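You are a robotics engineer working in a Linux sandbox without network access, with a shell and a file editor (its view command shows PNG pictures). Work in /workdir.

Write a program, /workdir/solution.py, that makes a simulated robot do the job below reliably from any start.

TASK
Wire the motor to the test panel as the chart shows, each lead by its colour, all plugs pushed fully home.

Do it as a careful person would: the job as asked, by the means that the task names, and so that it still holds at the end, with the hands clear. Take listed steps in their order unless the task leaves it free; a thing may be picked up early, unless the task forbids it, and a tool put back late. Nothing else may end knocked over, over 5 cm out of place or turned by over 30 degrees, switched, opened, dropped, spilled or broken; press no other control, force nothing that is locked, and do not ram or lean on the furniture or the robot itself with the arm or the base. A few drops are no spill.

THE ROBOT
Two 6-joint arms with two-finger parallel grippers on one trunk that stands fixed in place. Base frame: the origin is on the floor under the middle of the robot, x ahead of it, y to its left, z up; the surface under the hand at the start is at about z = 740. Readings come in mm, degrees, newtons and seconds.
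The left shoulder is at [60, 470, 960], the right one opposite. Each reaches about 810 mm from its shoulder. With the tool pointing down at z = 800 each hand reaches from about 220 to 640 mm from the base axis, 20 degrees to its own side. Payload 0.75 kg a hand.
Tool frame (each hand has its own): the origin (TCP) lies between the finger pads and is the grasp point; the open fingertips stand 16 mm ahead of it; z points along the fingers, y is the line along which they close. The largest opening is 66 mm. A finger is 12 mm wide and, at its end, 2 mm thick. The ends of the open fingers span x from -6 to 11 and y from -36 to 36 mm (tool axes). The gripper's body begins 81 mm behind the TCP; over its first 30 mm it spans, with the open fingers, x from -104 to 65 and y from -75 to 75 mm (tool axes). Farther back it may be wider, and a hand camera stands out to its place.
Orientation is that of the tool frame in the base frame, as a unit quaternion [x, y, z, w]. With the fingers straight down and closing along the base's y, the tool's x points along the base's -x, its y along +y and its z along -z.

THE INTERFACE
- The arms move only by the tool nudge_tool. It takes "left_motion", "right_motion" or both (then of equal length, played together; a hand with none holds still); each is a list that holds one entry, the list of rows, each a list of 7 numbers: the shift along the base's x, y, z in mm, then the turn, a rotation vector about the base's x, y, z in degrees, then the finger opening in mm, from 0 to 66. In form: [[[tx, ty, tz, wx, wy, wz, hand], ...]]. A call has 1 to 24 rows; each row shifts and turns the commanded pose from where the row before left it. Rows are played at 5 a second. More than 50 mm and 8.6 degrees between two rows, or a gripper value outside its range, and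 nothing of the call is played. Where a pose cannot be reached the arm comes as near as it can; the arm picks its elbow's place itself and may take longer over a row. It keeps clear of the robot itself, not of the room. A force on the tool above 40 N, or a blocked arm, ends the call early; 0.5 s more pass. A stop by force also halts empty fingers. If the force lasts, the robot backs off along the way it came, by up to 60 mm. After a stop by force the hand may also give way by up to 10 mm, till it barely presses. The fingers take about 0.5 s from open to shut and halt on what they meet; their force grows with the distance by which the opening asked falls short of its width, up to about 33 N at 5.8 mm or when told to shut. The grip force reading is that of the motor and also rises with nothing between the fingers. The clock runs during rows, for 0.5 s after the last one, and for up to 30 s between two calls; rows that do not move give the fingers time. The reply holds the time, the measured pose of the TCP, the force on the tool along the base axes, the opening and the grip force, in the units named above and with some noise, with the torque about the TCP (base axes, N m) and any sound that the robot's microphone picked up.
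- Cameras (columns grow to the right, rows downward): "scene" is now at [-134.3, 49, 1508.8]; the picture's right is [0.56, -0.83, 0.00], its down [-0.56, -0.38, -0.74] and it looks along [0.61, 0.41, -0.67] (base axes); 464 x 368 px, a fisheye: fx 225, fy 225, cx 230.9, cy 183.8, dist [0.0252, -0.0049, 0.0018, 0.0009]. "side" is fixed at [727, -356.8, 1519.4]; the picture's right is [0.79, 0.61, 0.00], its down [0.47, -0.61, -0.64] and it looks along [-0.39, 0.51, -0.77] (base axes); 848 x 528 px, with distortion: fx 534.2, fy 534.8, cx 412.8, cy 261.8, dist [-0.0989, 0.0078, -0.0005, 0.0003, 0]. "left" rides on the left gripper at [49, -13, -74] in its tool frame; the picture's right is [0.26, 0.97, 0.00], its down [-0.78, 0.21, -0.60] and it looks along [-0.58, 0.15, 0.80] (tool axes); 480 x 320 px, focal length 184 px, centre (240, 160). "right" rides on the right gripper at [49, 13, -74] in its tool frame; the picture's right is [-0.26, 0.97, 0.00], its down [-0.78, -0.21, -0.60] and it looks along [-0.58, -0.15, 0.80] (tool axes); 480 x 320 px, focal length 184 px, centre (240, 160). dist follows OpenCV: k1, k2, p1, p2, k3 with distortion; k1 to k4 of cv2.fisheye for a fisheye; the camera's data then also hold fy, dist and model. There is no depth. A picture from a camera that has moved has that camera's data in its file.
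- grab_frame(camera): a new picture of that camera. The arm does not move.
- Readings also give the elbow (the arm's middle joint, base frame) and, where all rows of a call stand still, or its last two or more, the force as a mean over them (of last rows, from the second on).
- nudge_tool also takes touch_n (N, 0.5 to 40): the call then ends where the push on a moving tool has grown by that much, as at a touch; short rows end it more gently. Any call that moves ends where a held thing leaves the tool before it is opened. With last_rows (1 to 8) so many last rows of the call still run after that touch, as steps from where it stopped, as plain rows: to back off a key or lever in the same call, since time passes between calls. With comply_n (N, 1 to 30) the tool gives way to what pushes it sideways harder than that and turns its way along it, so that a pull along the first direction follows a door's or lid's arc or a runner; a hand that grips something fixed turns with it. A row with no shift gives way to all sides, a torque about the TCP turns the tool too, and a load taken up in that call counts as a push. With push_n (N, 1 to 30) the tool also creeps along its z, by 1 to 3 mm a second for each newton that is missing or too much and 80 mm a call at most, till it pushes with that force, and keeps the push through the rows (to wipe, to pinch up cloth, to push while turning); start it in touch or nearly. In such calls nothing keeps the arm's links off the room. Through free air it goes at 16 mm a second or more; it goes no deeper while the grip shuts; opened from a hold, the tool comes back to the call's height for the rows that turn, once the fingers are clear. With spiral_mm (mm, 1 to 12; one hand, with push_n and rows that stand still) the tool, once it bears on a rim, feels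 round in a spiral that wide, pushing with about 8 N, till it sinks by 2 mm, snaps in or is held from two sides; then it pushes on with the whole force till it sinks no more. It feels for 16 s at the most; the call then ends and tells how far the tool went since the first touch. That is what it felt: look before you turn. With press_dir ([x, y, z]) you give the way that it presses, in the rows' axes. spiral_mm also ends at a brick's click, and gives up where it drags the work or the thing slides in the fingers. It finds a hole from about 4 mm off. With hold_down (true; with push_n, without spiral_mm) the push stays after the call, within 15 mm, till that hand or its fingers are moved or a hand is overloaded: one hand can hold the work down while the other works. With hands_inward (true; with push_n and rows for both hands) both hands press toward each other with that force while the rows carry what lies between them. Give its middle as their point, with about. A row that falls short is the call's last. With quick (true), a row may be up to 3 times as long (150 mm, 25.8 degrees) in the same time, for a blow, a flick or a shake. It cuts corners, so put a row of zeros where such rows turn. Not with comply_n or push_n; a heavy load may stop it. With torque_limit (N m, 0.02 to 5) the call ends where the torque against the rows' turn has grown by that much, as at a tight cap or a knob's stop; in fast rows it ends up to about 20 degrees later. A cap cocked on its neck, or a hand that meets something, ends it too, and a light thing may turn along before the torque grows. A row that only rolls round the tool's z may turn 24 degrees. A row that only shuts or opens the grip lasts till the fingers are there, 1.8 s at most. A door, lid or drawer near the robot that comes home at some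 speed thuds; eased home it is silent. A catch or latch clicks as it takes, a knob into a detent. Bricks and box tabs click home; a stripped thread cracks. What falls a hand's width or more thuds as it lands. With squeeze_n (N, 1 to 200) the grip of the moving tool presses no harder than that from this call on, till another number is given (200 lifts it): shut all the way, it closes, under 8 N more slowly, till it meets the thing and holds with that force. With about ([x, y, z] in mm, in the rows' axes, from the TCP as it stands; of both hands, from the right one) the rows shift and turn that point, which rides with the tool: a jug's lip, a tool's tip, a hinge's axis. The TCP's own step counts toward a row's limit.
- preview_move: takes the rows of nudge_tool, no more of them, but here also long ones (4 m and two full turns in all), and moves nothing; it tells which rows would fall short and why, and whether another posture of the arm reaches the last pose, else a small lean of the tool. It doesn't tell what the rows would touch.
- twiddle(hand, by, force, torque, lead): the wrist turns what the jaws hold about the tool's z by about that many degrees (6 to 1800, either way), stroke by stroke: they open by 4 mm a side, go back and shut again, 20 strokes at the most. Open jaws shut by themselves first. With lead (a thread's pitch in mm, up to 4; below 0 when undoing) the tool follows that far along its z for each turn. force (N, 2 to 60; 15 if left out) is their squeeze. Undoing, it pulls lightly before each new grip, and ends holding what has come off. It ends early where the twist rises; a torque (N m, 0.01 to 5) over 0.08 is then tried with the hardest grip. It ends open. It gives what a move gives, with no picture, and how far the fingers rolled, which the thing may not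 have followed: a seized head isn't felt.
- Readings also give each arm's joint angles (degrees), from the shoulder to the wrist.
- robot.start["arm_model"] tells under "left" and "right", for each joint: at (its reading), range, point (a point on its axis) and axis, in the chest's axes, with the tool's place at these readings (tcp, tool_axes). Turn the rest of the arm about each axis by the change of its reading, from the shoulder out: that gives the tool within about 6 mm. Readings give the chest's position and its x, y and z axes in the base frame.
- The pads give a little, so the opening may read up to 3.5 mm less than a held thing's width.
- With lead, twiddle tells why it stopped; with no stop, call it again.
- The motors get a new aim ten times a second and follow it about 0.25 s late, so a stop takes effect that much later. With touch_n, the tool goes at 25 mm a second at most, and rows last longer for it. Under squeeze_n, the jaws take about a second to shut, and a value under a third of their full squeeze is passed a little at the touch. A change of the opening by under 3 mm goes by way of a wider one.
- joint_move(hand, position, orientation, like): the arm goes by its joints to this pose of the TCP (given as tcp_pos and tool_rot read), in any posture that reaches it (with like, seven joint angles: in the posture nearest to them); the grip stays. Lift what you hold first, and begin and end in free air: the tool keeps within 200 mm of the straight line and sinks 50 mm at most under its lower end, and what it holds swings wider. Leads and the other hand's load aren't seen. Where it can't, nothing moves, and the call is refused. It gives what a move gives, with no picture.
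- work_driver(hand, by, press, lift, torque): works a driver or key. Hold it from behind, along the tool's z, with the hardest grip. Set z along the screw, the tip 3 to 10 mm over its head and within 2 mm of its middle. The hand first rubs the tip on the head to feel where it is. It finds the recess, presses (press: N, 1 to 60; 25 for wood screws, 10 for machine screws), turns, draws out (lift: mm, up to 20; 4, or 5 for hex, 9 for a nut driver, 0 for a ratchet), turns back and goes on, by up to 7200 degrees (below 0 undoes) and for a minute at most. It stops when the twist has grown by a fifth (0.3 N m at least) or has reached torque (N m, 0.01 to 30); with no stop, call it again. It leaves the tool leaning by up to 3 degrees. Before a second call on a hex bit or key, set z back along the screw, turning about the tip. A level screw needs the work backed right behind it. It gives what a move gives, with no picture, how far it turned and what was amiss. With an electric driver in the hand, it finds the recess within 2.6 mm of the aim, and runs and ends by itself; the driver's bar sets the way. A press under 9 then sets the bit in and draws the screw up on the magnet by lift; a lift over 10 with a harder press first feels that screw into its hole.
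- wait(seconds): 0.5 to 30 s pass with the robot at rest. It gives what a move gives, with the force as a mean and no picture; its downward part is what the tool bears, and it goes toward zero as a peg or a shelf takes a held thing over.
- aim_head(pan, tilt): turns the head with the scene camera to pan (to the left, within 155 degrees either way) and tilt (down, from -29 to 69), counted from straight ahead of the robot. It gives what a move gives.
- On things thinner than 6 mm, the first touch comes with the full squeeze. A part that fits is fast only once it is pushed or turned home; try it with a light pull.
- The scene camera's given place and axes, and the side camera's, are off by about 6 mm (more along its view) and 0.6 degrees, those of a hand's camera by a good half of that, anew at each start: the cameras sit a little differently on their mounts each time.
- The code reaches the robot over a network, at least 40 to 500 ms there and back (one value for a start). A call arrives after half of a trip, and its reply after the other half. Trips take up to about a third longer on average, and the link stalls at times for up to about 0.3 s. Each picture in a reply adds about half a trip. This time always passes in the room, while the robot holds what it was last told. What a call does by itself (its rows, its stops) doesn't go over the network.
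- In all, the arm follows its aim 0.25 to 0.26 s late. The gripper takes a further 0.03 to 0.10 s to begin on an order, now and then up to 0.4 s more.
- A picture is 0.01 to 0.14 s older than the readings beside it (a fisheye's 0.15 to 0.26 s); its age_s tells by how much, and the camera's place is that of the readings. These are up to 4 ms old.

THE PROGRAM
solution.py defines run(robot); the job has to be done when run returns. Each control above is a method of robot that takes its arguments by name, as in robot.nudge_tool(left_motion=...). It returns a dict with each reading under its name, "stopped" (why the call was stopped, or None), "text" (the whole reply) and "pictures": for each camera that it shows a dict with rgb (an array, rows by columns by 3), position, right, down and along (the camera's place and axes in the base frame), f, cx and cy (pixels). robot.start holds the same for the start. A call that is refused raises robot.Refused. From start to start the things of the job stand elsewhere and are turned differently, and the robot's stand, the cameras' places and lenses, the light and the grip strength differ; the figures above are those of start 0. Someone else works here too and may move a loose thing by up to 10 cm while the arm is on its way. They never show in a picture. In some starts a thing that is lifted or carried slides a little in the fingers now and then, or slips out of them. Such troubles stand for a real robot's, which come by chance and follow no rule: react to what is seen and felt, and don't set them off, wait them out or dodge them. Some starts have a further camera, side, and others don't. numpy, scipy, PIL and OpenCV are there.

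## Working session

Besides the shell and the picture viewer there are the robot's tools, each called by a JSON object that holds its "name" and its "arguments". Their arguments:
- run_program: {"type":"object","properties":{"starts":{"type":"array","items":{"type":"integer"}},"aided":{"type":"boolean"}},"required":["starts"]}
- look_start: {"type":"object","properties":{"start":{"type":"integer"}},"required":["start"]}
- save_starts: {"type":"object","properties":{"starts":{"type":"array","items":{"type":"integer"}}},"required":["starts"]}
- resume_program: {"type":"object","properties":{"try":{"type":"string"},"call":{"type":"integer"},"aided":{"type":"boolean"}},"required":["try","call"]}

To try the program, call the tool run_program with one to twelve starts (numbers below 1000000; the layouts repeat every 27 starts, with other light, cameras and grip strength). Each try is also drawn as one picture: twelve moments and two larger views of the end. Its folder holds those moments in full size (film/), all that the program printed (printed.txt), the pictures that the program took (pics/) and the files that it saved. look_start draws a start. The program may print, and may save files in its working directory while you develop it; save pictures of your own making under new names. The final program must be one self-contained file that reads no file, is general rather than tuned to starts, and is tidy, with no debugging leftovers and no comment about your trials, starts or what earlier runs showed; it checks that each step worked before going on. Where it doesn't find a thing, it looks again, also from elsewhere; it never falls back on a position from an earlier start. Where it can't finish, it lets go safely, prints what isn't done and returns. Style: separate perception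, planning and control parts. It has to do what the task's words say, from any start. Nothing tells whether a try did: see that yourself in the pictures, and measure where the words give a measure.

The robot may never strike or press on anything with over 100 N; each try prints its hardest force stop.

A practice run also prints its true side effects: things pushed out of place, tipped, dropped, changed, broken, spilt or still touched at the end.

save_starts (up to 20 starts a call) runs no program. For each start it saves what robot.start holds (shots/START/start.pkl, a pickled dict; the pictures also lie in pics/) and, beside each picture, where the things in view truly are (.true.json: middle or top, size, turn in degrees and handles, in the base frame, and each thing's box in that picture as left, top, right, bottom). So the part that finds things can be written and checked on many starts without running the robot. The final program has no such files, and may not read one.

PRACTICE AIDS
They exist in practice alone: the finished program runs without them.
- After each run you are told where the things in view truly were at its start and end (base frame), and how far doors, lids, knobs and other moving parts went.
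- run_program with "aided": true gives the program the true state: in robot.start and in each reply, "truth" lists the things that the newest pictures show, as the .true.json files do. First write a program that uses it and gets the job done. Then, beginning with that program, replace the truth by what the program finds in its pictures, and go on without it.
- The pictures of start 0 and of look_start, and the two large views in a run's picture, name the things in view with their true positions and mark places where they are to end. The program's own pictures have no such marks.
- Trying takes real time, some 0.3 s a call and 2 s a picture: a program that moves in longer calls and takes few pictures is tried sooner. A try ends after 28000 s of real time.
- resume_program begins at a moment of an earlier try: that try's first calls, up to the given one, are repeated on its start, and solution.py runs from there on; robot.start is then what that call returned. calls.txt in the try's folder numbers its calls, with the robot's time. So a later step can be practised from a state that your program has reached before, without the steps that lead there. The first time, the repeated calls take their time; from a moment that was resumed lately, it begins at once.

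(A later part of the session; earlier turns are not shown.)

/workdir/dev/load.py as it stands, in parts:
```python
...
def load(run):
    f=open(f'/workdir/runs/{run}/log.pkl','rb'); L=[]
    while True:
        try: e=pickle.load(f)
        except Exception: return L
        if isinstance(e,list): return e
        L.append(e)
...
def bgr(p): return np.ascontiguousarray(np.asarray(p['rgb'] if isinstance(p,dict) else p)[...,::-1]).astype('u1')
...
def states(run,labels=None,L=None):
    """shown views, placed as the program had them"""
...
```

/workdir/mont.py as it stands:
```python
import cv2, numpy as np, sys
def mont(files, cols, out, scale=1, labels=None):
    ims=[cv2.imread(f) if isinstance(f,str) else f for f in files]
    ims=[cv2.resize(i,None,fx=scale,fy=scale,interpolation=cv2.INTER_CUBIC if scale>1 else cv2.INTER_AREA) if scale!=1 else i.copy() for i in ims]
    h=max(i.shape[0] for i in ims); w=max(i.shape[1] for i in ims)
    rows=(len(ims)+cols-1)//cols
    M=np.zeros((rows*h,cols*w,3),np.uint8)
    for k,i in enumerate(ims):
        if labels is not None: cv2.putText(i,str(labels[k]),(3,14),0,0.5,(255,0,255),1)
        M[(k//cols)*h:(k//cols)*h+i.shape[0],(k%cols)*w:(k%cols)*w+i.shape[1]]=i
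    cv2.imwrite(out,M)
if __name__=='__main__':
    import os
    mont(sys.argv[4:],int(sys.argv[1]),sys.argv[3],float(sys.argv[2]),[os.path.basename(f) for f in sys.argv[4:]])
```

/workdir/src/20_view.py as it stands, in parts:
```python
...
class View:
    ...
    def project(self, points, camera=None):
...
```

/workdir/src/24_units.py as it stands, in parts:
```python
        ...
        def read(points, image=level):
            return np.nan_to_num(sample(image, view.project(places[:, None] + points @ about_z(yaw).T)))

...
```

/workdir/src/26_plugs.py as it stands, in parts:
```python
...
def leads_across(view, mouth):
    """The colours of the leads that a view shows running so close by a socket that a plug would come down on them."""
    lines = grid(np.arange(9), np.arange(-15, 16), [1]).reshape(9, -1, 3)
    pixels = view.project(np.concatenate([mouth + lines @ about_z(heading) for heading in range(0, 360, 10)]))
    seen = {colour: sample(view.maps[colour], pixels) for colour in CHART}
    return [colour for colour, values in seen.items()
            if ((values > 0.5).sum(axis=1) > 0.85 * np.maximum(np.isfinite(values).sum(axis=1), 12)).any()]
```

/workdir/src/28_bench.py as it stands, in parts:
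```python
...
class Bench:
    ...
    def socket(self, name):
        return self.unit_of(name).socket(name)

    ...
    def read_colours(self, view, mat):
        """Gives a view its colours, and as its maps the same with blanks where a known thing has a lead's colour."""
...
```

```bash
cd /workdir && cat src/26_plugs.py; cat pk.py
```

```text
# ======================================================================================
# Perception: the plugs
# ======================================================================================

@dataclass
class Plug:
    tip: np.ndarray
    axis: np.ndarray          # the way the pin points
    score: float = 0.0
    buried: float = 0.0       # the share of its body that other leads cross
    room: tuple = (20, 20)    # how far from its axis the next lead lies, to its right and to its left

    def at(self, back):
        return self.tip - np.multiply.outer(back, self.axis)

    @property
    def middle(self):
        return self.at(BODY_MIDDLE)

    @property
    def right(self):
        return unit(np.cross(self.axis, UP if abs(self.axis[2]) < 0.97 else [-1.0, 0.0, 0.0]))

    @property
    def reversed(self):
        return Plug(self.at(2 * BODY_MIDDLE), -self.axis)

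    def placed(self, pose):
        return Plug(pose.to_world(self.tip), pose.axes @ self.axis, self.score)


def probes(*rows):
    """Points about a plug, on both sides of it: how far back from the tip, how far out, and a third value
    that tells how far a round face bulges there when it is seen at a slant."""
    return np.array([(back, side * out, bulge) for backs, out, bulge in rows for back in backs
                     for side in ((1, -1) if out else (1,))], float)


ON_BODY = probes(((19.3, 22), 0, -5.5), ((19.6, 22), 4.5, -3), ((27, 33, 39, 45, 51, 55, 60), 0, 0),
                 ((27, 33, 39, 45), 4.7, 0), ((51,), 2.4, 0))
OFF_BODY = probes(((20, 28, 36, 45), 7.4, 0), ((24, 40), 9, 0), ((16.6, 13.5), 4, -4), ((52, 57), 5.5, 1))
ON_PIN = probes(((1.5, 4, 8, 12), 0, 0), ((4, 10), 1.1, 0))
OFF_PIN = probes(((3, 9), 3.8, 0), ((-1.5, -3), 0, 0))
AHEAD = probes(*(((back,), out, 0) for back in (-3.5, -8) for out in (0, 2, 4)))      # a lead goes on where a pin ends
PROBES = [ON_BODY, OFF_BODY, ON_PIN, OFF_PIN, AHEAD]

# The outline as rows of probes, each with the degrees by which it faces forward there, and its weight.
OUTLINE_ROWS = ((((0,), 0.3, -0.6), 90, 1.5), (((1.5,), 1.35, 0), 23, 1), (((4, 7, 10, 13), 2, 0), 0, 1),
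                (((18,), 1, -5), 90, 0.7), (((18,), 3.2, -3.9), 80, 1.3), (((18.5,), 5.1, -2.2), 45, 1),
                (((21, 24, 27), 5.95, 0), 0, 1), (((31, 36, 41, 45), 5.95, 0), 0, 0.6), (((48,), 4.8, 1.8), -80, 2),
                (((52,), 3.15, 0), -9, 0.7), (((55,), 2.65, 0), -9, 0.7), (((56,), 2.2, 1), -60, 0.7))
OUTLINE = probes(*(row[0] for row in OUTLINE_ROWS))
OUTLINE_FACING, OUTLINE_WEIGHT = np.array([row[1:] for row in OUTLINE_ROWS for _ in probes(row[0])]).T
OUTLINE_RUN = np.column_stack([np.cos(np.radians(OUTLINE_FACING)),
                               np.sin(np.radians(OUTLINE_FACING)) * np.sign(OUTLINE[:, 1]), 0 * OUTLINE_FACING])


def mat_colour(views, panel):
    """The logarithm of the colour that the mat in front of the panel has for a camera."""
    points = panel.pose.to_world(grid(np.arange(-220, -60, 12), np.arange(-440, 240, 12), [-DECK_HEIGHT]))
    seen = np.concatenate([sample(view.masked(view.rgb), view.project(points)) for view in views])
    return np.nanmedian(np.log(seen + 8), axis=0)


def colour_maps(view, mat):
    """For each lead's colour, and for brass, how much each pixel looks like it, from 0 to 1."""
    red, green, blue = (np.log(cv2.GaussianBlur(view.rgb, (0, 0), 0.6) + 8) - mat).transpose(2, 0, 1)
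    warm, cool = red - green, blue - green
    maps = {
        "red": soft_step(warm + 0.3 * cool, 0.55, 0.5),
        "yellow": soft_step(-cool, 0.55, 0.45) * soft_step(warm, 0.0, 0.2) * soft_step(-warm, -0.7, 0.2),
        "blue": soft_step(0.8 * cool - 0.6 * warm, 0.42, 0.35) * soft_step(cool, 0.2, 0.2),
        "green": soft_step(-0.9 * warm - 0.45 * cool, 0.4, 0.4) * soft_step(-cool, 0.05, 0.15),
    }
    golden = np.minimum(2 * warm, 0.3 * warm - cool) * soft_step(-warm, -0.8, 0.3)
    golden = cv2.morphologyEx(np.maximum(golden, 0).astype(np.float32), cv2.MORPH_TOPHAT, np.ones((15, 15)))
    maps["brass"] = soft_step(golden / np.clip(cv2.dilate(golden, np.ones((5, 5))), 0.2, 0.6), 0.55, 0.6)
    darkness = -np.maximum(np.maximum(red, green), blue)
    black = (soft_step(darkness / 0.55 + np.minimum(warm + cool, 0.25) / 0.16, 1.55, 1.2)
             * soft_step(-np.hypot(warm - 0.1, cool - 0.08), -0.33, 0.15))
    maps["black"] = cv2.morphologyEx(black.astype(np.float32), cv2.MORPH_CLOSE, np.ones((3, 3)))
    return {name: view.masked(image) for name, image in maps.items()}


def edge_map(view):
    """At twice the picture's size, the squared slope of its light (xx, xy, yy), scaled to 1 on any clear edge."""
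    def enlarged(image):
        return cv2.GaussianBlur(cv2.resize(image, None, fx=2, fy=2, interpolation=cv2.INTER_CUBIC), (0, 0), 0.8)
    light = view.rgb ** 2
    light = enlarged(light - 0.7 * light.mean(axis=2, keepdims=True))
    across, down = (cv2.Sobel(light, -1, *order) / 4 for order in ((1, 0), (0, 1)))
    slopes = np.dstack([(a * b).sum(axis=2) for a, b in ((across, across), (across, down), (down, down))])
    grain = enlarged(6 * cv2.blur(view.grey + 5, (5, 5))) ** 2
    return slopes / (cv2.dilate(slopes[..., 0] + slopes[..., 2], np.ones((5, 5))) + grain)[..., None]


def probe_pixels(view, tips, axes, points):
    """Where the probes of many plugs fall in a view."""
    back, out, bulge = points.T
    sight = tips - view.camera.at
    sideways = np.cross(axes, sight)
    apart = np.linalg.norm(sideways, axis=1, keepdims=True) + 1e-6
    back = back + bulge * np.minimum(np.abs(np.sum(sight * axes, axis=1, keepdims=True) - back) / apart, 8)
    return view.project(tips[:, None] - axes[:, None] * back[..., None] + (sideways / apart)[:, None] * out[:, None])


def colour_scores(view, colour, tips, axes):
    """How well plugs so placed match the colours of a view, 1 at best, and the share of each that is in view."""
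    pixels = probe_pixels(view, tips, axes, np.concatenate(PROBES))
    groups = np.split(pixels, np.cumsum([len(group) for group in PROBES])[:-1], axis=1)
    values = [sample(view.maps[name], group) for name, group in zip([colour] * 2 + ["brass"] * 3, groups)]
    on_body, off_body, on_pin, off_pin = (np.nan_to_num(value, nan=0.2).mean(axis=1) for value in values[:4])
    goes_on = np.nan_to_num(values[4]).reshape(-1, 2, 5).max(axis=2).min(axis=1)
    seen = 0.65 * np.isfinite(values[0]).mean(axis=1) + 0.35 * np.isfinite(values[2]).mean(axis=1)
    return 0.65 * (on_body - off_body) + 0.35 * (on_pin - np.maximum(off_pin, goes_on * (colour == "yellow"))), seen


def outline_scores(view, tips, axes, weights=OUTLINE_WEIGHT):
    """How well the outlines of plugs so placed fall on the edges in a view, about 0.7 at best."""
    pixels = probe_pixels(view, tips, axes, OUTLINE)
    x, y = np.moveaxis(unit(probe_pixels(view, tips, axes, OUTLINE + 0.1 * OUTLINE_RUN) - pixels), -1, 0)
    xx, xy, yy = np.moveaxis(sample(view.maps["edges"], 2 * pixels + 0.5), -1, 0)
    return np.average(np.nan_to_num(xx * y * y - 2 * xy * x * y + yy * x * x, nan=0.3), axis=1, weights=weights)


def joint_scores(views, colour, tips, axes, sharpness=0.0):
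    """The match of colours over several views, where the nearer count more and what is hidden counts little.

    The outline in the last view has a share of sharpness in it.
    """
    total = weight = shown = 0.0
    for view in views:
        score, seen = colour_scores(view, colour, tips, axes)
        nearness = 1 / np.linalg.norm(tips.mean(axis=0) - view.camera.at)
        total, weight, shown = total + nearness * score, weight + nearness * seen, np.maximum(shown, seen)
    scores = total / (weight + 1e-9) * (0.5 + 0.5 * shown) * np.minimum(2 * shown, 1)
    return (1 - sharpness) * scores + sharpness * outline_scores(views[-1], tips, axes) if sharpness else scores


def optimise(score, spread, rounds=7, count=160):
    """The cross-entropy method, from zero: the parameters that score best, and their score."""
    random, mean, covariance = np.random.default_rng(0), np.zeros(len(spread)), np.diag(np.square(spread))
    for _ in range(rounds):
        trials = random.multivariate_normal(mean, covariance, count)
        elite = trials[np.argsort(-score(trials))[:count // 8]]
        covariance = 0.85 * (elite - mean).T @ (elite - mean) / len(elite) + 0.15 * covariance
        mean = elite.mean(axis=0)
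    return mean, score(mean[None])[0]


def adjust_plug(views, colour, plug, bench, flat, sharpness):
    """The best pose near a given one, either level at its height or in any way."""
    sight = unit(plug.middle - views[-1].camera.at)
    aside = unit(np.cross(sight, plug.axis))
    if flat:
        shifts, leans = 3 * np.array([plug.axis, plug.right]), np.array([0.15 * plug.right])
    else:
        shifts = np.array([3 * aside, 3 * np.cross(sight, aside), (7 + 12 * sharpness) * sight])
        leans = np.array([0.15 * aside, (0.25 + 0.5 * sharpness) * np.cross(aside, plug.axis)])

    def model(trials):
        axes = unit(plug.axis + trials[:, len(shifts):] @ leans)
        return plug.middle + trials[:, :len(shifts)] @ shifts + axes * BODY_MIDDLE, axes

    def score(trials):
        tips, axes = model(trials)
        return joint_scores(views, colour, tips, axes, sharpness) - bench.implausibility(tips, axes)

    freedoms = len(shifts) + len(leans)
    found, value = optimise(score, np.full(freedoms, 0.4 if sharpness else 1.0), rounds=3 + freedoms)
    return Plug(*(part[0] for part in model(found[None])), value)


def surroundings(view, colour, plug):
    """How much of a plug's body other leads cross, and the room that leads leave on either side of it."""
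    along, outs = plug.at(np.arange(24.0, 47, 2)), np.arange(8.5, 20)

    def seen(points, name):
        return np.nan_to_num(sample(view.maps[name], view.project(points)))

    def room(side):
        patches = [seen(along + side * plug.right * outs[:, None, None], name) > 0.6 for name in CHART]
        leads = sum(patch * (name != "black" or patch.mean() < 0.55) for name, patch in zip(CHART, patches))     # not shadows
        return min(outs[leads.sum(axis=1) > 2], default=20)
    return np.max([seen(along, name) for name in CHART if name != colour], axis=0).mean(), (room(1), room(-1))


def refine_plug(views, colour, plug, bench):
    """The best pose near a rough one, either way round; a plug lies flat unless the views say otherwise."""
    eye, level = views[-1].camera.at, bench.ground(plug.middle) + BODY_RADIUS
    rest = eye + (plug.middle - eye) * (level - eye[2]) / min(plug.middle[2] - eye[2], -1.0)
    axis, found = unit(plug.axis * [1, 1, 0] + [1e-3, 0, 0]), []
    for start, flat in ((Plug(rest + axis * BODY_MIDDLE, axis), True), (plug, False)):
        rough = adjust_plug(views, colour, start, bench, flat, 0.0)
        found.append(max((adjust_plug(views, colour, way, bench, flat, 0.55) for way in (rough, rough.reversed)),
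                         key=lambda fit: fit.score) if rough.score > 0.3 else rough)
    lying, raised = found
    plug = raised if raised.score > lying.score + 0.04 else lying
    plug.buried, plug.room = surroundings(views[-1], colour, plug)
    return plug


def thick_spots(view, colour, bench):
    """The pixels where a colour is about as thick as a plug's body, not as thin as its lead."""
    mask = (np.nan_to_num(view.maps[colour]) > 0.45).astype(np.uint8)
    thickness = cv2.GaussianBlur(cv2.distanceTransform(mask, cv2.DIST_L2, 5), (0, 0), 1.0)
    rows, columns = np.nonzero((thickness >= cv2.dilate(thickness, np.ones((3, 3))) - 0.4) & (thickness > 1.3))
    pixels = np.column_stack([columns, rows])
    places = view.on_level(pixels, TABLE_Z + BODY_RADIUS)
    ratio = thickness[rows, columns] * view.camera.to_local(places)[:, 2] / view.focal / BODY_RADIUS
    ratio *= (ratio < 2.5) & (bench.within(places) | bench.within(view.on_level(pixels, DECK_Z + 30)))
    spots = []
    while len(spots) < 100 and (ratio > 0.5).any():
        spots.append(pixels[ratio.argmax()])
        ratio *= np.linalg.norm(places - places[ratio.argmax()], axis=1) > 7 * max(1, ratio.max())
    return spots


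DIRECTIONS = np.array([(about_z(heading) @ about_y(dip))[:, 0] for dip, step in ((0, 12), (-25, 18), (25, 15), (50, 20), (75, 45))
                       for heading in range(0, 360, step)])


def rough_plugs(views, colour, bench, lying=False):
    """For each thick spot, the best of a coarse set of plugs that lie flat there, and of those that don't."""
    rough, rises, directions = [], (6, 16, 27, 38, 49, 62, 76, 92)[:1 if lying else None], DIRECTIONS[:30 if lying else None]
    for view in views:
        for pixel in thick_spots(view, colour, bench):
            middles = np.array([view.on_level(pixel, TABLE_Z + rise) for rise in rises])
            axes = np.tile(directions, (len(middles), 1))
            tips = middles.repeat(len(directions), axis=0) + axes * BODY_MIDDLE
            if lying or colour_scores(view, colour, tips[::5], axes[::5])[0].max() > 0.25:
                scores = joint_scores(views, colour, tips, axes) - bench.implausibility(tips, axes)
                rough += [Plug(tips[best], axes[best], scores[best]) for best in {scores.argmax(), scores[:30].argmax()}]
    return sorted((plug for plug in rough if plug.score > 0.2), key=lambda plug: -plug.score)


def distinct(plugs, apart, twist=181):
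    """The best of each cluster of plugs that are alike in place and direction, the surest first."""
    kept = []
    for plug in sorted(plugs, key=lambda plug: -plug.score):
        if all(np.linalg.norm(plug.middle - other.middle) > apart or angle_between(plug.axis, other.axis) > twist
               for other in kept):
            kept.append(plug)
    return kept


def find_plugs(views, colour, bench):
    """The loose plugs of a colour in views of one moment, the surest first."""
    refined = [refine_plug(views, colour, plug, bench) for plug in distinct(rough_plugs(views, colour, bench), 12, 20)[:10]]
    eye, found = views[-1].camera.at, []
    seated = [bench.home(name) for name in CHART[colour] if name in bench.seated]
    for plug in distinct(refined, 11):
        sight = unit(plug.middle - eye)
        if plug.score > 0.44 and all(np.linalg.norm(np.cross(other.middle - eye, sight)) > 9 for other in found + seated):
            found.append(plug)
    return found


def fit_hold(view, colour, hold, doubt):
    """A held plug in tool axes, from a view and from how it was thought to sit; doubt scales the search."""
    across, place = np.cross(hold.axis, [0.0, 1.0, 0.0]), (hold.tip - PINCH) @ hold.axis
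    spread = np.array([2.0 * doubt, 1.0 * doubt, 0.4, 0.07 * doubt, 0.02])

    def model(trials):
        axes = unit(hold.axis * [1, 0, 1] + trials[:, 3:4] * across + trials[:, 4:] * [0, 1, 0])
        pinched = hold.at(place) * [1, 0, 1] + trials[:, 1:3] @ np.array([across, [0, 1, 0]])
        return pinched + axes * (place + trials[:, :1]), axes

    def match(trials):
        tips, axes = model(trials)
        return joint_scores([view], colour, view.tool.to_world(tips), axes @ view.tool.axes.T, 0.8)

    found, _ = optimise(lambda trials: match(trials) - 0.007 * np.log1p((trials / spread) ** 2).sum(axis=1),
                        1.5 * spread, rounds=12, count=480)
    return Plug(*(part[0] for part in model(found[None])), match(found[None])[0])


def fit_standing(view, colour, mouth):
    """A plug that stands in a socket, at whatever depth and lean."""
    spread = np.array([5, 0.06, 0.06, 0.7, 0.7])

    def model(trials):
        axes = unit(trials[:, 1:3] @ np.eye(2, 3) - UP)
        return mouth + trials[:, 3:] @ np.eye(2, 3) + axes * np.clip(PIN_LENGTH - 3 + trials[:, :1], 3, PIN_LENGTH + 2), axes

    def match(trials):
        tips, axes = model(trials)
        on, off = (np.nan_to_num(sample(view.colours[colour], probe_pixels(view, tips, axes, group)), nan=0.4).mean(axis=1)
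                   for group in (ON_BODY, OFF_BODY))
        return 0.45 * (on - off) + 0.55 * outline_scores(view, tips, axes, OUTLINE_WEIGHT * (OUTLINE[:, 0] >= PIN_LENGTH))

    found, _ = optimise(lambda trials: match(trials) - 0.004 * ((trials / spread)[:, 1:] ** 2).sum(axis=1),
                        1.5 * spread, rounds=10, count=320)
    return Plug(*(part[0] for part in model(found[None])), match(found[None])[0])


def leads_across(view, mouth):
    """The colours of the leads that a view shows running so close by a socket that a plug would come down on them."""
    lines = grid(np.arange(9), np.arange(-15, 16), [1]).reshape(9, -1, 3)
    pixels = view.project(np.concatenate([mouth + lines @ about_z(heading) for heading in range(0, 360, 10)]))
    seen = {colour: sample(view.maps[colour], pixels) for colour in CHART}
    return [colour for colour, values in seen.items()
            if ((values > 0.5).sum(axis=1) > 0.85 * np.maximum(np.isfinite(values).sum(axis=1), 12)).any()]
# pk.py mode run:n,n run:n ... : chosen annotated views (nearest at or before n); mode f (full) | c (crop) | z (zoomed crop) | s; capital = no outlines
import sys,pickle,cv2,numpy as np,glob
from mont import mont
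mode=sys.argv[1]; ims=[];lab=[]
for a in sys.argv[2:]:
    r,ns=a.split(':'); run=glob.glob('runs/*'+r)[-1] if '_' in r else sorted(glob.glob('runs/*_start'+r))[-1]
    f=open(run+'/shown.pkl','rb'); S=[]
    while True:
        try: S.append(pickle.load(f))
        except Exception: break
    for m in ns.split(','):
        n,l,j,L=[s for s in S if s[0]<=int(m)][-1]; k=2 if mode in 'zZ' else 1
        im=cv2.resize(cv2.imdecode(j,1),None,fx=k,fy=k,interpolation=cv2.INTER_CUBIC)
        for u in L*mode.islower():
            if np.abs(u).max()<3000: cv2.polylines(im,[np.round(((u+.5)*k-.5)*8).astype('i4')],True,(255,0,255),1,cv2.LINE_AA,3)
        ims.append(im[10*k:190*k,150*k:330*k] if mode in 'zcZC' else im); lab.append(f'{r[-2:]}:{n} {l}')
mont(ims,min(len(ims),{'z':4,'c':8,'f':3}.get(mode.lower(),4)),'tmp/a.png',.75 if mode in 'sS' else 1,lab)
```

```bash
cd /workdir && python3 pk.py F 022_start8111:225,237,460 && python3 - <<'E'
import cv2
a=cv2.imread('tmp/a.png'); print(a.shape)
E
tail -30 runs/022_start8111/printed.txt | cut -c1-250; ls runs/022_start8111/pics | tail -5; ls runs/022_start8111/film
```

```text
(320, 1440, 3)
All ten plugs are home.
FAILED green@137 FAILED blue@293 FAILED black@383 PRESS AMMET@462 REGRIP @469 wall 1026 cpu 65
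511_left.png
514_left.json
514_left.png
533_left.json
533_left.png
00_0s.png
01_39s.png
02_63s.png
03_99s.png
04_130s.png
05_187s.png
06_235s.png
07_329s.png
08_409s.png
09_561s.png
10_659s.png
11_738s.png
```

View /workdir/tmp/a.png

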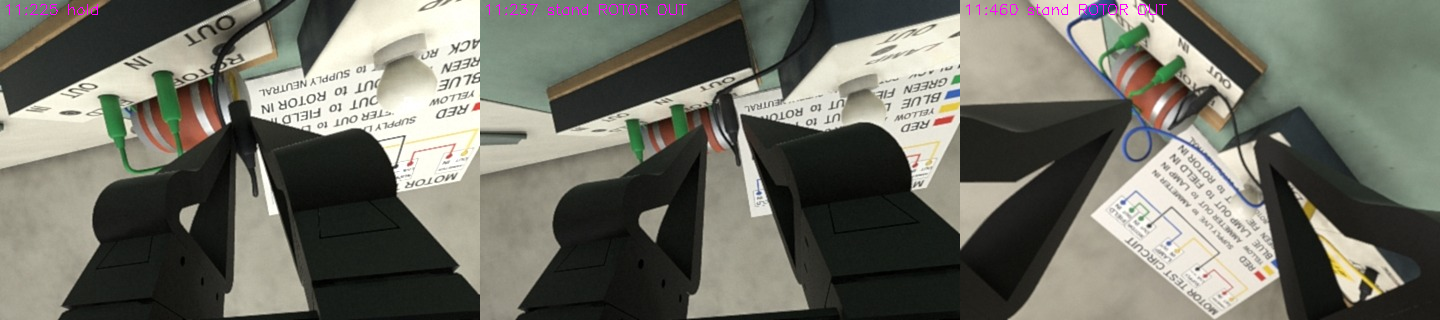

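```bash
cd /workdir && python3 - <<'E'
import cv2,glob,numpy as np
ims=[]
for n,(x,y) in ((225,(235,65)),(237,(245,100)),(460,(240,100))):
    f=glob.glob('runs/022_start8111/pics/*_right.png')
    import pickle
    S=[];h=open('runs/022_start8111/shown.pkl','rb')
    while True:
        try:S.append(pickle.load(h))
        except Exception:break
    im=cv2.imdecode([s for s in S if s[0]<=n][-1][2],1)
    c=im[max(0,y-60):max(0,y-60)+120,x-50:x+50]
    c=np.clip((c/255.)**0.7*255,0,255).astype('u1')
    ims.append(cv2.resize(c,None,fx=5,fy=5,interpolation=cv2.INTER_CUBIC))
cv2.imwrite('tmp/a.png',np.hstack(ims))
E
cat dev/t52.py; cat dev/load.py; cat dev/wrap.py
```

```text
# leads on the ring of the socket at line-up
exec(open('/workdir/dev/load.py').read())
import os,re
out=[]
for d in sorted(sum([glob.glob(f'/workdir/runs/{a}_start*') for a in sys.argv[1:]],[])):
    run=os.path.basename(d); N=open(d+'/notes.txt').read()
    ST=[(int(m[1]),m[2],float(m[3]),m[4]) for m in re.finditer(r'\[(\d+) .*standing ([A-Z ]+) rise (\S+) tilt \S+ sc \S+(.*)',N)]
    for v in states(run,['hold']):
        b=v.bench; p=v.plugs[0]; s=min(b.free_sockets,key=lambda n:np.linalg.norm(b.socket(n)-p.tip))
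        if np.linalg.norm(b.socket(s)+UP*11-p.tip)>8: continue
        b.read_colours(v,v.mat); m=b.socket(s); sc=lead_across(v,m)
        nx=[t for t in ST if t[0]>v.n and t[1]==s][:1]; rise=nx[0][2] if nx else np.nan
        u=v.project(m[None])[0].astype(int); im=cv2.copyMakeBorder(bgr(v.rgb),60,60,60,60,0)[u[1]+30:u[1]+90,u[0]+25:u[0]+95]
        im=cv2.resize(im,None,fx=1.7,fy=1.7,interpolation=cv2.INTER_CUBIC); cv2.putText(im,'%s %.2f %.1f'%(run[-2:],sc,rise),(2,12),0,.42,(255,0,255))
        out.append((sc,im))
out.sort(key=lambda o:-o[0]); ims=[o[1] for o in out]
print(len(out),np.percentile([o[0] for o in out],[10,50,80,90,95]))
cv2.imwrite('/workdir/tmp/a.png',np.vstack([np.hstack(ims[i:i+10]) for i in range(0,50,10)]))
import glob,pickle,sys,time,json
sys.path.insert(0,'/workdir')
from mont import mont
for f in sorted(glob.glob('/workdir/src/*.py')): exec(compile(open(f).read(),f,'exec'))
np.set_printoptions(precision=2,suppress=True,linewidth=200)
def truth_of(s):
    T={}
    for f in glob.glob(f'/workdir/shots/{s}/pics/*.true.json'):
        for t in json.load(open(f))['things']: T[(t['name'],tuple(t['centre']))]=t
    return list(T.values())
def load(run):
    f=open(f'/workdir/runs/{run}/log.pkl','rb'); L=[]
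    while True:
        try: e=pickle.load(f)
        except Exception: return L
        if isinstance(e,list): return e
        L.append(e)
def hand_pics(run):
    last={}; out=[]
    for i,(n,k,r) in enumerate(load(run)):
        last.update({a:b for a,b in r.items() if a!='pictures'})
        if n=='grab_frame' and k['camera'] in SIDE:
            h=k['camera']
            out.append(dict(run=run,i=i,h=h,pic=r['pictures'][h],pose=Pose(np.array(last[h+'_tcp_pos']),Rotation.from_quat(last[h+'_tool_rot']).as_matrix()),w=last[h+'_width'],q=np.delete(np.array(last[h+'_joint angles']),2),truth=r.get('truth'),F=np.array(last[h+'_force'])))
    return out
def bgr(p): return np.ascontiguousarray(np.asarray(p['rgb'] if isinstance(p,dict) else p)[...,::-1]).astype('u1')
COL=dict(red=(0,0,255),yellow=(0,255,255),blue=(255,100,0),green=(0,255,0),black=(255,255,255))
def draw(im,v,pl,c=(255,0,255),k=1,txt=True):
    sd=unit(np.cross(pl.axis,pl.middle-v.camera.at))
    o=[(0,2),(18,2),(18,6),(46,6),(56,2.5)]; pts=np.array([pl.at(s)+sd*t for s,t in o]+[pl.at(s)-sd*t for s,t in o[::-1]])
    u=(v.project(pts)+.5)*k-.5
    if np.abs(u).max()<5000:
        cv2.polylines(im,[np.round(u*8).astype('i4')],True,c,1,cv2.LINE_AA,3)
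        if txt: cv2.putText(im,'%.2f z%.0f'%(pl.score,pl.middle[2]),tuple(u[0].astype(int)),0,.4,c)
def moves(run):
    L=load(run); rd=lambda r,h: Pose(np.array(r[h+'_tcp_pos'],float),Rotation.from_quat(r[h+'_tool_rot']).as_matrix())
    sent={h:rd(L[0][2],h) for h in SIDE}; out=[]
    for i,(n,k,r) in enumerate(L):
        if n!='nudge_tool': continue
        for h in SIDE:
            if h+'_motion' in k:
                Q=[KINEMATICS[h].joints(sent[h])]
                for row in k[h+'_motion'][0]:
                    sent[h]=Pose(sent[h].at+row[:3],turn(row[3:6])@sent[h].axes); Q.append(KINEMATICS[h].joints(sent[h]))
                if r['stopped']: sent[h]=rd(r,h)
                out.append(dict(i=i,h=h,Q=np.array(Q),sent=sent[h],pose=rd(r,h),q=np.delete(np.array(r[h+'_joint angles']),2),qi=KINEMATICS[h].joints(rd(r,h)),r=r,k=k))
    return out

class Replay:
    """stands in for the robot: serves the logged replies in order"""
    class Refused(Exception): pass
    def __init__(s,run,stop=1e9): s.L=load(run); s.start=s.L[0][2]; s.n=0; s.stop=stop
    def __getattr__(s,name):
        def g(**k):
            s.n+=1
            if s.n>s.stop or s.n>=len(s.L): raise StopIteration
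            assert s.L[s.n][0]==name,(s.n,name,s.L[s.n][0]); return s.L[s.n][2]
        return g

def states(run,labels=None,L=None):
    """shown views, placed as the program had them"""
    L=L or load(run); f=open(f'/workdir/runs/{run}/state.pkl','rb')
    while True:
        try: s=pickle.load(f)
        except Exception: return
        if labels and not s['label'].startswith(tuple(labels)): continue
        r=L[s['n']][2]; v=HandView(r['pictures'][s['hand']],s['hand'],s['width'])
        class E:
            centre=np.zeros(3); true_pose=staticmethod(lambda r:Pose(*s['tool'])); mount=staticmethod(lambda:Pose(*s['mount']))
        v.place(E); v.n=s['n']; v.truth=r.get('truth'); v.label=s['label']; v.run=run; v.mat=s['mat']
        b=Bench()
        for u,p in zip(b.units,s['units']): u.pose=Pose(*p)
        b.seated=set(s['seated']); v.bench=b; v.plugs=[Plug(*p) for p in s['plugs']]; v.extra=s
        yield v
def cached(name,keep=lambda s:True):
    f=open(f'/workdir/tmp/{name}.pkl','rb')
    while True:
        try: s=pickle.load(f)
        except Exception: return
        if not keep(s): continue
        v=HandView(s['pic'],s['hand'],s['width'])
        class E:
            centre=np.zeros(3); true_pose=staticmethod(lambda r:Pose(*s['tool'])); mount=staticmethod(lambda:Pose(*s['mount']))
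        v.place(E); b=Bench()
        for k in ('n','truth','label','run','mat','colour'): setattr(v,k,s[k])
        for u,p in zip(b.units,s['units']): u.pose=Pose(*p)
        b.seated=set(s['seated']); v.bench=b; v.plugs=[Plug(*p) for p in s['plugs']]; b.read_colours(v,v.mat)
        yield v
def true_of(v,p,colour=None):
    T=[t for t in v.truth if t['name']==(colour or v.colour)+' plug']
    return min(T,key=lambda t:np.linalg.norm(t['centre']-p.at(28.))) if T else None


# ---- dev wrapper (not part of the final program)
import pickle as _pk, time as _tm, traceback as _tb
np.set_printoptions(precision=1, suppress=True, linewidth=200)
class _Log:
    def __init__(s, r):
        s._r = r; s.start = r.start; s.Refused = r.Refused; s.n = 0; s.clock = r.start.get('clock', 0); s.t0 = _tm.time(); s.truth = None
        s.f = open('log.pkl', 'wb'); s._put(('start', {}, r.start)); s.notes = open('notes.txt', 'w'); s.shown = open('shown.pkl', 'wb'); s.brief = []; s.state = open('state.pkl', 'wb')
    def _put(s, e):
        _pk.dump(e, s.f); s.f.flush()
    def __getattr__(s, name):
        f = getattr(s._r, name)
        def g(**k):
            if s.clock > LIMIT + 200: raise TimeoutError
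            t = _tm.time(); r = f(**k); r['wall'] = _tm.time() - t; s.n += 1; s.clock = r.get('clock', s.clock)
            s.truth = r.get('truth')
            s._put((name, k, r))
            if r.get('stopped') or r.get('heard') or any('out of reach' in a for a in r):
                note('   !', r.get('stopped'), r.get('heard'), [(a, r[a]) for a in r if 'out of reach' in a])
            return r
        return g
_run = run
_L = None
def note(*a):
    print('[%d %.0fs]' % (_L.n, _L.clock), *a, file=_L.notes, flush=True)
    if a[0] in ('MISSED', 'FAILED', 'NO GRASP', 'NOT FOUND', 'PRESS', 'CENTRE', 'CROSS', 'FISH', 'REFIND', 'JAM', 'REGRIP', 'REFUSED', 'FAULT'): _L.brief.append('%s %s@%d' % (a[0][:6], str(a[1])[:5], _L.n))
def _true(colour): return [(np.array(t['centre']), t.get('tilt')) for t in _L.truth or [] if t['name'] == colour + ' plug']
def _err(colour, p):
    T = _true(colour)
    if not T: return ''
    c, tilt = min(T, key=lambda t: np.linalg.norm(t[0] - p.at(28.))); return 'true %s tilt %s err %s' % (c, tilt, p.at(28.) - c)
def true_near(p):
    T = [t for t in _L.truth or [] if 'plug' in t['name']]
    if not T: return ''
    t = min(T, key=lambda t: np.linalg.norm(t['centre'] - p - UP * 20)); return 'true %s %s' % (np.array(t['centre']), t.get('tilt'))
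def tell(colour, plugs):
    for p in plugs: note('  ', colour, p.middle, 'hd %.0f dip %.0f sc %.2f bu %.2f room %d %d' % (heading_of(p.axis), -np.degrees(np.arcsin(p.axis[2])), p.score, p.buried, *p.room), _err(colour, p))
    if not plugs: note('  ', colour, 'none', _true(colour))
def tell_hold(w, v, colour, a, b, thing=None):
    socket = thing and min(thing.sockets, key=lambda n: np.linalg.norm(thing.socket(n) - b.placed(v.tool).tip))
    ang = lambda h: np.degrees(np.arctan2(h.axis[0], h.axis[2])); d = b.tip - a.tip
    note('   hold w %.1f tip' % w.arm.width, b.tip, 'slant %.1f->%.1f along %.1f across %.1f sc %.2f' % (ang(a), ang(b), d @ a.axis, d @ np.cross(a.axis, [0, 1, 0]), b.score), _err(colour, b.placed(v.tool)))
    show(v, [b.placed(v.tool)], 'hold', socket and round_edge(w.bench.socket(socket), RING_RADIUS, 16).points)
def show(v, plugs, label, pts=None):
    L = []
    for pl in plugs:
        sd = unit(np.cross(pl.axis, pl.middle - v.camera.at)); o = [(0, 2), (18, 2), (18, 6), (46, 6), (56, 2.5)]
        L.append(v.project(np.array([pl.at(s) + sd * t for s, t in o] + [pl.at(s) - sd * t for s, t in o[::-1]])))
    if pts is not None: L.append(v.project(pts))
    b = _W.bench; fl = lambda p: (p.at, p.axes)
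    _pk.dump(dict(n=getattr(v, 'n', 0), label=label, hand=v.hand, width=v.width, tool=fl(v.tool), mount=fl(v.mount), units=[fl(u.pose) for u in b.units], seated=set(b.seated), mat=_W.mats[v.hand], plugs=[(p.tip, p.axis, p.score) for p in plugs]), _L.state); _L.state.flush()
    _pk.dump((_L.n, label, cv2.imencode('.jpg', v.rgb[..., ::-1].astype('u1'), [1, 92])[1], L), _L.shown); _L.shown.flush()
_init, _picture = Wiring.__init__, Arm.picture
def _i(self, robot):
    global _W
    _W = self; _init(self, robot)
def _p(self):
    v = _picture(self); v.n = _L.n; return v
Wiring.__init__, Arm.picture = _i, _p
def run(robot):
    global _L
    _L = _Log(robot)
    try: _run(_L)
    except Exception: print(_tb.format_exc()[-900:]); note(_tb.format_exc())
    finally:
        _L.f.close(); print(*_L.brief, 'wall %.0f cpu %.0f' % (_tm.time() - _L.t0, _tm.process_time()))
```

View /workdir/tmp/a.png

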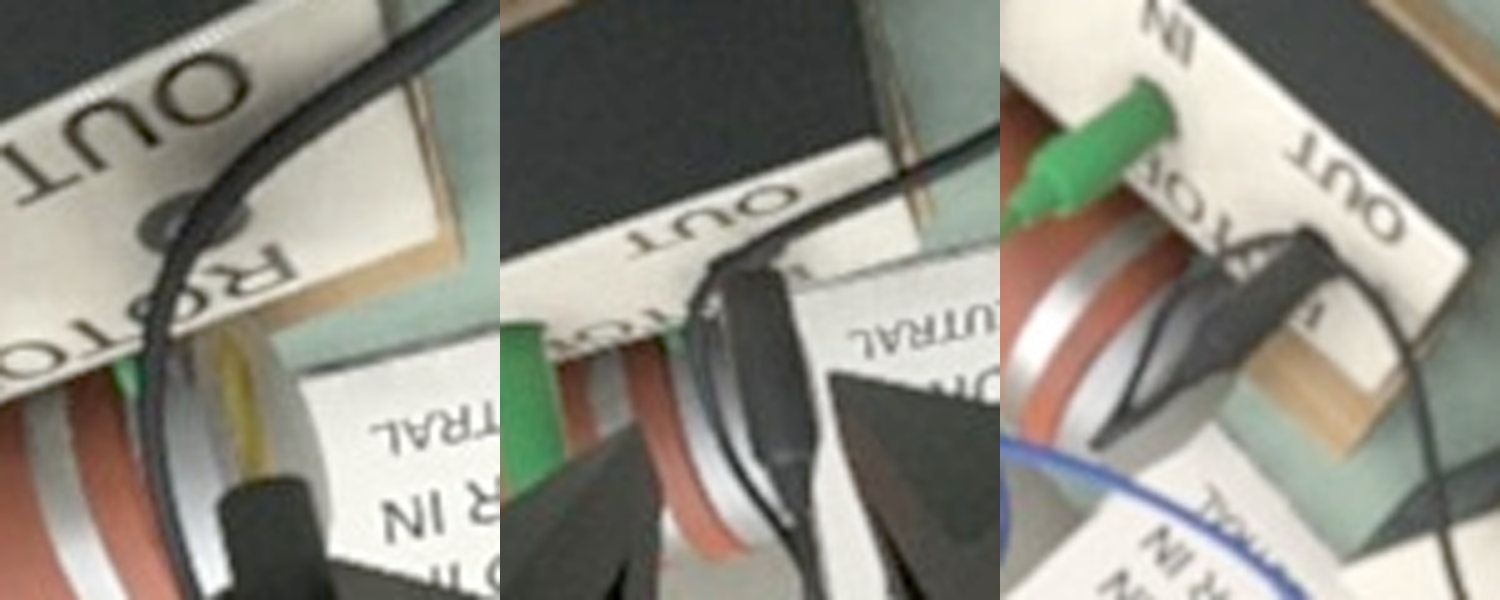

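```bash
cd /workdir && cat src/28_bench.py src/20_view.py && cat > dev/t60.py <<'E'
exec(open('/workdir/dev/load.py').read())
ims=[]
for v in states('022_start8111',['hold','stand ROTOR OUT']):
    if v.n not in (225,237,460): continue
    b=v.bench; b.read_colours(v,v.mat); m=b.socket('ROTOR OUT')
    print(v.n,leads_across(v,m))
    u=v.project(m[None])[0].astype(int)
    for im in (bgr(v.rgb),np.dstack([np.nan_to_num(v.maps['black'],nan=.5)*255]*3).astype('u1')):
        im=cv2.copyMakeBorder(im,60,60,60,60,0)[u[1]+10:u[1]+110,u[0]+10:u[0]+110]
        ims.append(cv2.resize(im,None,fx=2.5,fy=2.5))
cv2.imwrite('/workdir/tmp/a.png',np.hstack(ims))
E
python3 dev/t60.py
```

```text
# ======================================================================================
# Perception: what is known of the bench
# ======================================================================================

class Bench:
    """The two units, the plugs that sit in them, and where the loose plugs were last seen."""

    def __init__(self):
        self.panel, self.motor = make_panel(), make_motor()
        self.units = [self.panel, self.motor]
        self.seated = set()                               # the sockets that have their plugs
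        self.loose = {colour: [] for colour in CHART}
        self.cells = grid(np.arange(190, 700, 4), np.arange(-560, 620, 4), [TABLE_Z + 3])
        self.covered = np.zeros(len(self.cells))          # how much of a lead each cell of the table last showed

    def unit_of(self, name):
        return self.panel if name in self.panel.sockets else self.motor

    def nearest_unit(self, point):
        return min(self.units, key=lambda thing: box_distance(thing.pose.to_local(point), thing.deck))

    def socket(self, name):
        return self.unit_of(name).socket(name)

    def home(self, name):
        """A plug pushed fully into a socket."""
        return Plug(self.socket(name) - UP * PIN_LENGTH, -UP)

    def rise(self, plug, name):
        """How far a plug stands proud of its home in a socket."""
        return (plug.tip - self.home(name).tip)[2]

    @property
    def free_sockets(self):
        return [name for thing in self.units for name in thing.sockets if name not in self.seated]

    def within(self, points):
        """Whether points are over the part of the bench where a lead can be."""
        local = self.panel.pose.to_local(points)
        return (points[..., 0] > 150) & (local[..., 0] < 135) & (np.abs(local[..., 1] + 110) < 520)

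    def ground(self, points):
        """The height of the table or deck under points."""
        height = np.full(points.shape[:-1], TABLE_Z)
        for thing in self.units:
            height[box_distance(thing.pose.to_local(points) * [1, 1, 0], thing.deck) <= 0] = DECK_Z
        return height

    def implausibility(self, tips, axes):
        """A cost for plugs that sink into the bench, and a small one for those that touch nothing."""
        backs, radii = np.array([0, PIN_LENGTH, BODY_END]), np.array([PIN_RADIUS, BODY_RADIUS, BODY_RADIUS])
        points = tips[:, None] - axes[:, None] * backs[:, None]
        gap = (points[..., 2] - self.ground(points) - radii * np.sqrt(1.001 - axes[:, 2:] ** 2)).min(axis=1)
        return 0.03 * np.maximum(-gap - 2, 0) + 0.004 * np.clip(gap - 3, 0, 10)

    def read_colours(self, view, mat):
        """Gives a view its colours, and as its maps the same with blanks where a known thing has a lead's colour."""
        view.colours = colour_maps(view, mat)
        view.maps = {name: image.copy() for name, image in view.colours.items()} | {"edges": edge_map(view)}
        known = [(self.panel.pose.to_world(corners(PANEL_LABEL)), ("yellow", "brass")),
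                 (self.motor.pose.to_world(corners(self.motor.parts[1])), ("red", "brass", "black")),
                 (self.panel.pose.to_world(corners(self.panel.parts[0])), ("black",))]
        known += [(round_edge(self.socket(name), 7.5, 8).points, ("black",)) for name in self.free_sockets]
        known += [(self.socket(name) + corners(((-6, -6, 0), (6, 6, 36))), (COLOUR_OF[name],)) for name in self.seated]
        for thing in self.units:
            box, eye = corners(thing.deck), thing.pose.to_local(view.camera.at)
            for axis, end in itertools.product((0, 1), (0, 1)):
                if (eye[axis] > thing.deck[end][axis]) == end:
                    known.append((thing.pose.to_world(box[box[:, axis] == thing.deck[end][axis]]), ("black",)))
        for points, names in known:
            covered = view.cover(points)
            for name in names:
                view.maps[name][covered] = np.nan

    def note_leads(self, view):
        leads = np.fmax.reduce([view.maps[colour] for colour in CHART])
        seen = sample(leads, view.project(self.cells))
        steep = unit(self.cells - view.camera.at)[:, 2] < -0.7
        self.covered = np.where(np.isfinite(seen) & steep, seen, self.covered)

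    def clutter(self, point, radius):
        """The share of the table round a point that leads were last seen to cover."""
        near = np.abs(self.cells[:, :2] - point[:2]).max(axis=1) < radius
        return self.covered[near].mean() if near.any() else 1.0


# ======================================================================================
# Perception: pictures
# ======================================================================================

def soft_step(values, middle, width):
    return np.clip(0.5 + (values - middle) / width, 0, 1)


def sample(image, pixels):
    """Bilinear values of an image at an array of (column, row); not a number outside it."""
    flat = np.ascontiguousarray(pixels, np.float32).reshape(-1, 2)
    padded = np.zeros((-(-len(flat) // 1024) * 1024, 2), np.float32)
    padded[:len(flat)] = flat
    values = cv2.remap(image, padded.reshape(-1, 1024, 2), None, cv2.INTER_LINEAR,
                       borderMode=cv2.BORDER_CONSTANT, borderValue=(np.nan,) * 4)
    return values.reshape(-1, *image.shape[2:])[:len(flat)].reshape(pixels.shape[:-1] + image.shape[2:])


def fill_hull(mask, pixels):
    cv2.fillConvexPoly(mask, cv2.convexHull(np.clip(pixels * 4, -2e4, 2e4).astype(np.int32)), 1, shift=2)


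class View:
    """A picture and the pose of its camera, whose axes are right, down and along."""

    def __init__(self, picture):
        self.rgb = np.asarray(picture["rgb"], np.float32)
        self.grey = self.rgb.mean(axis=2)
        self.camera = Pose(np.array(picture["position"], float),
                           np.array([picture["right"], picture["down"], picture["along"]], float).T)
        self.focal = float(picture["f"])
        self.centre = np.array([picture["cx"], picture["cy"]], float) - 0.5
        self.fisheye = picture["dist"] if picture.get("model") == "fisheye" else None

    def project(self, points, camera=None):
        local = (camera or self.camera).to_local(points)
        plane = local[..., :2] / np.maximum(local[..., 2:], 1e-3)
        if self.fisheye is not None:
            radius = np.maximum(np.linalg.norm(plane, axis=-1, keepdims=True), 1e-9)
            angle = np.arctan(radius)
            plane = plane / radius * angle * np.polyval([*self.fisheye[::-1], 1], angle ** 2)
        return plane * self.focal + self.centre

    def rays(self, pixels):
        plane = (np.asarray(pixels, float) - self.centre) / self.focal
        return unit(np.concatenate([plane, np.ones_like(plane[..., :1])], axis=-1)) @ self.camera.axes.T

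    def on_level(self, pixels, height):
        rays = self.rays(pixels)
        return self.camera.at + rays * (height - self.camera.at[2]) / np.minimum(rays[..., 2:], -1e-3)
225 []
237 []
460 []
```

View /workdir/tmp/a.png

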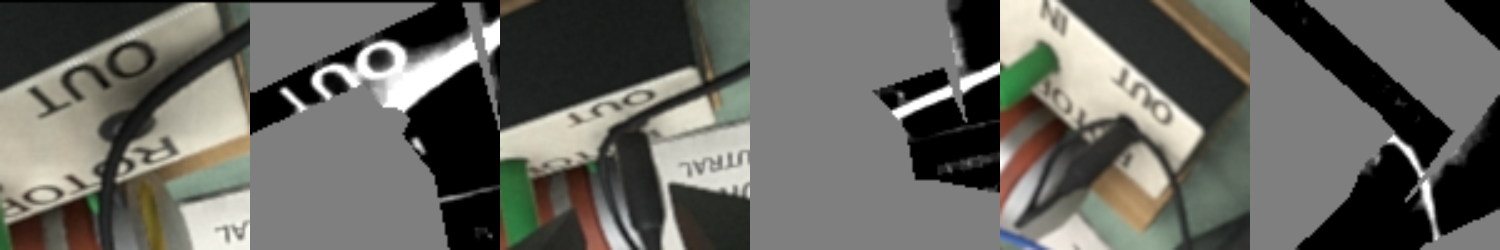

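```bash
cd /workdir && ls runs | sed 's/_start.*//' | uniq -c | tr '\n' ' '; df -h . | tail -1; cat dev/t46.py; cat src/24_units.py | sed -n 1,75p; grep -n "def plan_sidesteps" -A14 src/30_planning.py
```

```text
      1 003       1 004       1 005       1 006       1 007       1 008       1 009       6 010       4 011       6 012       6 013       8 014      10 015      10 016      10 017       6 018       6 019       4 020       8 021      10 022 /dev/vda        252G  9.2G   72G  12% /
# rise seen in the final inspection
import re,glob,sys,numpy as np
R=[]
for d in sorted(sum([glob.glob(f'/workdir/runs/{a}_start*') for a in sys.argv[1:]],[])):
    L=open(d+'/notes.txt').readlines()
    for i,l in enumerate(L):
        m=re.search(r'\[(\d+) .*standing ([A-Z ]+) rise (\S+) tilt (\S+) sc (\S+)(.*)',l)
        if m:
            first=any('PUSHED' in x for x in L[i-2:i]); r,sc=float(m[3]),float(m[5]); dbt=r+40*max(0,.42-sc)
            R.append((first,dbt,sc))
            if dbt>1.7: print(d[14:],m[1],'first' if first else 'insp',m[2],r,m[4],sc,re.sub(' +',' ',m[6]))
R=np.array(R)
for f in (1,0): print(f,(R[:,0]==f).sum(),np.percentile(R[R[:,0]==f,1],[0,10,50,90,97,100]).round(1),np.percentile(R[R[:,0]==f,2],[0,3,10,50]).round(2))


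# ======================================================================================
# Perception: the panel and the motor
# ======================================================================================

def search_unit(view, thing):
    """Finds a unit in a wide view by its pale deck, dark front and coloured part: (score, pose)."""
    red, green, blue = np.log(view.rgb + 8).transpose(2, 0, 1)
    level = np.log(view.grey + 8)
    if thing.name == "panel":
        tint, mark = soft_step((red + green) / 2 - blue, 0.7, 0.5), grid([58, 82], [-30, 0, 30], [0])
    else:
        tint, mark = soft_step(red - green, 0.5, 0.4), grid([52, 70], [-15, 0, 15], [40])
    half = thing.length / 2
    front, rear, high, low = (grid([DECK_FRONT + x], np.linspace(8 - half, half - 8, 12), [z])
                              for x, z in ((9, 0), (thing.depth - 12, 0), (0, -10), (0, -24)))
    inner, outer = (grid([-12, 12], [step - half, half - step], [0]) for step in (7, -7))

    def score(places, yaw):
        def read(points, image=level):
            return np.nan_to_num(sample(image, view.project(places[:, None] + points @ about_z(yaw).T)))

        def contrast(pale, dark, least):
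            return soft_step(read(pale) - read(dark), least, 2 * least).mean(axis=1)
        return (contrast(front, high, 0.7) + contrast(rear, high, 0.7) + contrast(front, low, 0.7)
                + contrast(inner, outer, 0.2) + 2 * read(mark, tint).mean(axis=1)) / 6

    def best(places, yaws):
        scores = np.array([score(places, yaw) for yaw in yaws])
        i, j = np.unravel_index(scores.argmax(), scores.shape)
        return scores[i, j], places[j], yaws[i]

    places = grid(np.arange(300, 800, 8), np.arange(-600, 600, 8), [DECK_Z])
    near_tint = cv2.dilate(tint, np.ones((15, 15), np.uint8))
    places = places[sample(near_tint, view.project(places + mark.mean(axis=0))) > 0.5]
    if not len(places):
        return 0.0, None
    _, place, yaw = best(places, np.arange(-42, 43, 3 if thing.name == "panel" else 6))
    found, place, yaw = best(place + grid(np.arange(-8, 9, 2), np.arange(-10, 11, 2), [0]), yaw + np.arange(-5, 5.1, 0.5))
    return found, Pose(place, about_z(yaw))


def unit_edges(thing, eye, free):
    """The outlines of a unit that can show from an eye point: the deck's, and the rings of the free sockets."""
    (front, right, floor), (rear, left, _) = thing.deck
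    spacing = 5.5 * min(1, box_distance(thing.pose.to_local(eye), thing.deck) / 220)
    edges = (straight_edge((front, left, 0), (front, right, 0), (1, 0, 0), spacing)
             + straight_edge((rear, left, 0), (rear, right, 0), (-1, 0, 0), 12)
             + straight_edge((front, left, 0), (rear, left, 0), (0, -1, 0), spacing)
             + straight_edge((front, right, 0), (rear, right, 0), (0, 1, 0), spacing))
    if thing.name == "panel" and thing.pose.to_local(eye)[0] < front - 25:
        edges += straight_edge((front, left, floor), (front, right, floor), (-1, 0, 0), 12)
    rings = [round_edge(np.array([0.0, y, RING_HEIGHT]), RING_RADIUS, 20) for name, y in thing.sockets.items() if name in free]
    return sum(rings, edges).placed(thing.pose), len(edges.points)


def ring_candidates(view, thing):
    """Places on the deck's level, near the row of sockets, that look like a dark ring on a pale face."""
    xs, ys = np.arange(-45.0, 46), np.arange(-thing.length / 2 - 25, thing.length / 2 + 26)
    places = thing.pose.to_world(grid(xs, ys, [RING_HEIGHT])).reshape(len(xs), len(ys), 3)
    flat = sample(view.masked(np.log(view.rgb[..., 0] + 20)), view.project(places))
    radius = np.hypot(*np.mgrid[-11:12, -11:12])
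    dark, pale = (radius > 3.5) & (radius < 5.8), (radius > 7.5) & (radius < 10.5)
    seen = cv2.filter2D(np.isfinite(flat).astype(np.float32), -1, dark / dark.sum()) > 0.99
    flat = np.nan_to_num(flat, nan=5.0)
    inside, outside = (cv2.filter2D(flat, -1, part / part.sum()) for part in (dark, pale))
    uneven = cv2.filter2D(flat ** 2, -1, dark / dark.sum()) - inside ** 2
    score = seen * (outside - inside) / (np.sqrt(np.maximum(uneven, 0)) + 0.15)
    rows, columns = np.nonzero((score >= cv2.dilate(score, np.ones((13, 13)))) & (score > 0.7))
    return places[rows, columns][np.argsort(-score[rows, columns])[:6]]


@dataclass
class UnitFit:
268:def plan_sidesteps(bench, socket):
269-    """Shifts by which a plug can be swung off its socket without stretching its lead."""
270-    other = next(name for name in CHART[COLOUR_OF[socket]] if name != socket)
271-    toward = np.sign(bench.socket(other)[1] - bench.socket(socket)[1])
272-    shifts = [(-45, 70 * toward, 10), (-80, 20 * toward, 10) if other in bench.seated else (-45, -70 * toward, 10)]
273-    return list(shifts @ bench.unit_of(socket).pose.axes.T)
274-
275-
276-def plan_press(bench, hold, socket, tried):
277-    """The hand that best takes hold of the plug in a socket, and its heading, which is unlike those tried."""
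278-    others = copy.copy(bench)
279-    others.seated = bench.seated - {socket}
280-    plans = {hand: plan_insertion(others, hand, hold, socket, tried=tried) for hand in SIDE}
281-    hand = min(plans, key=lambda name: plans[name][0])
282-    return hand, plans[hand][1]
```

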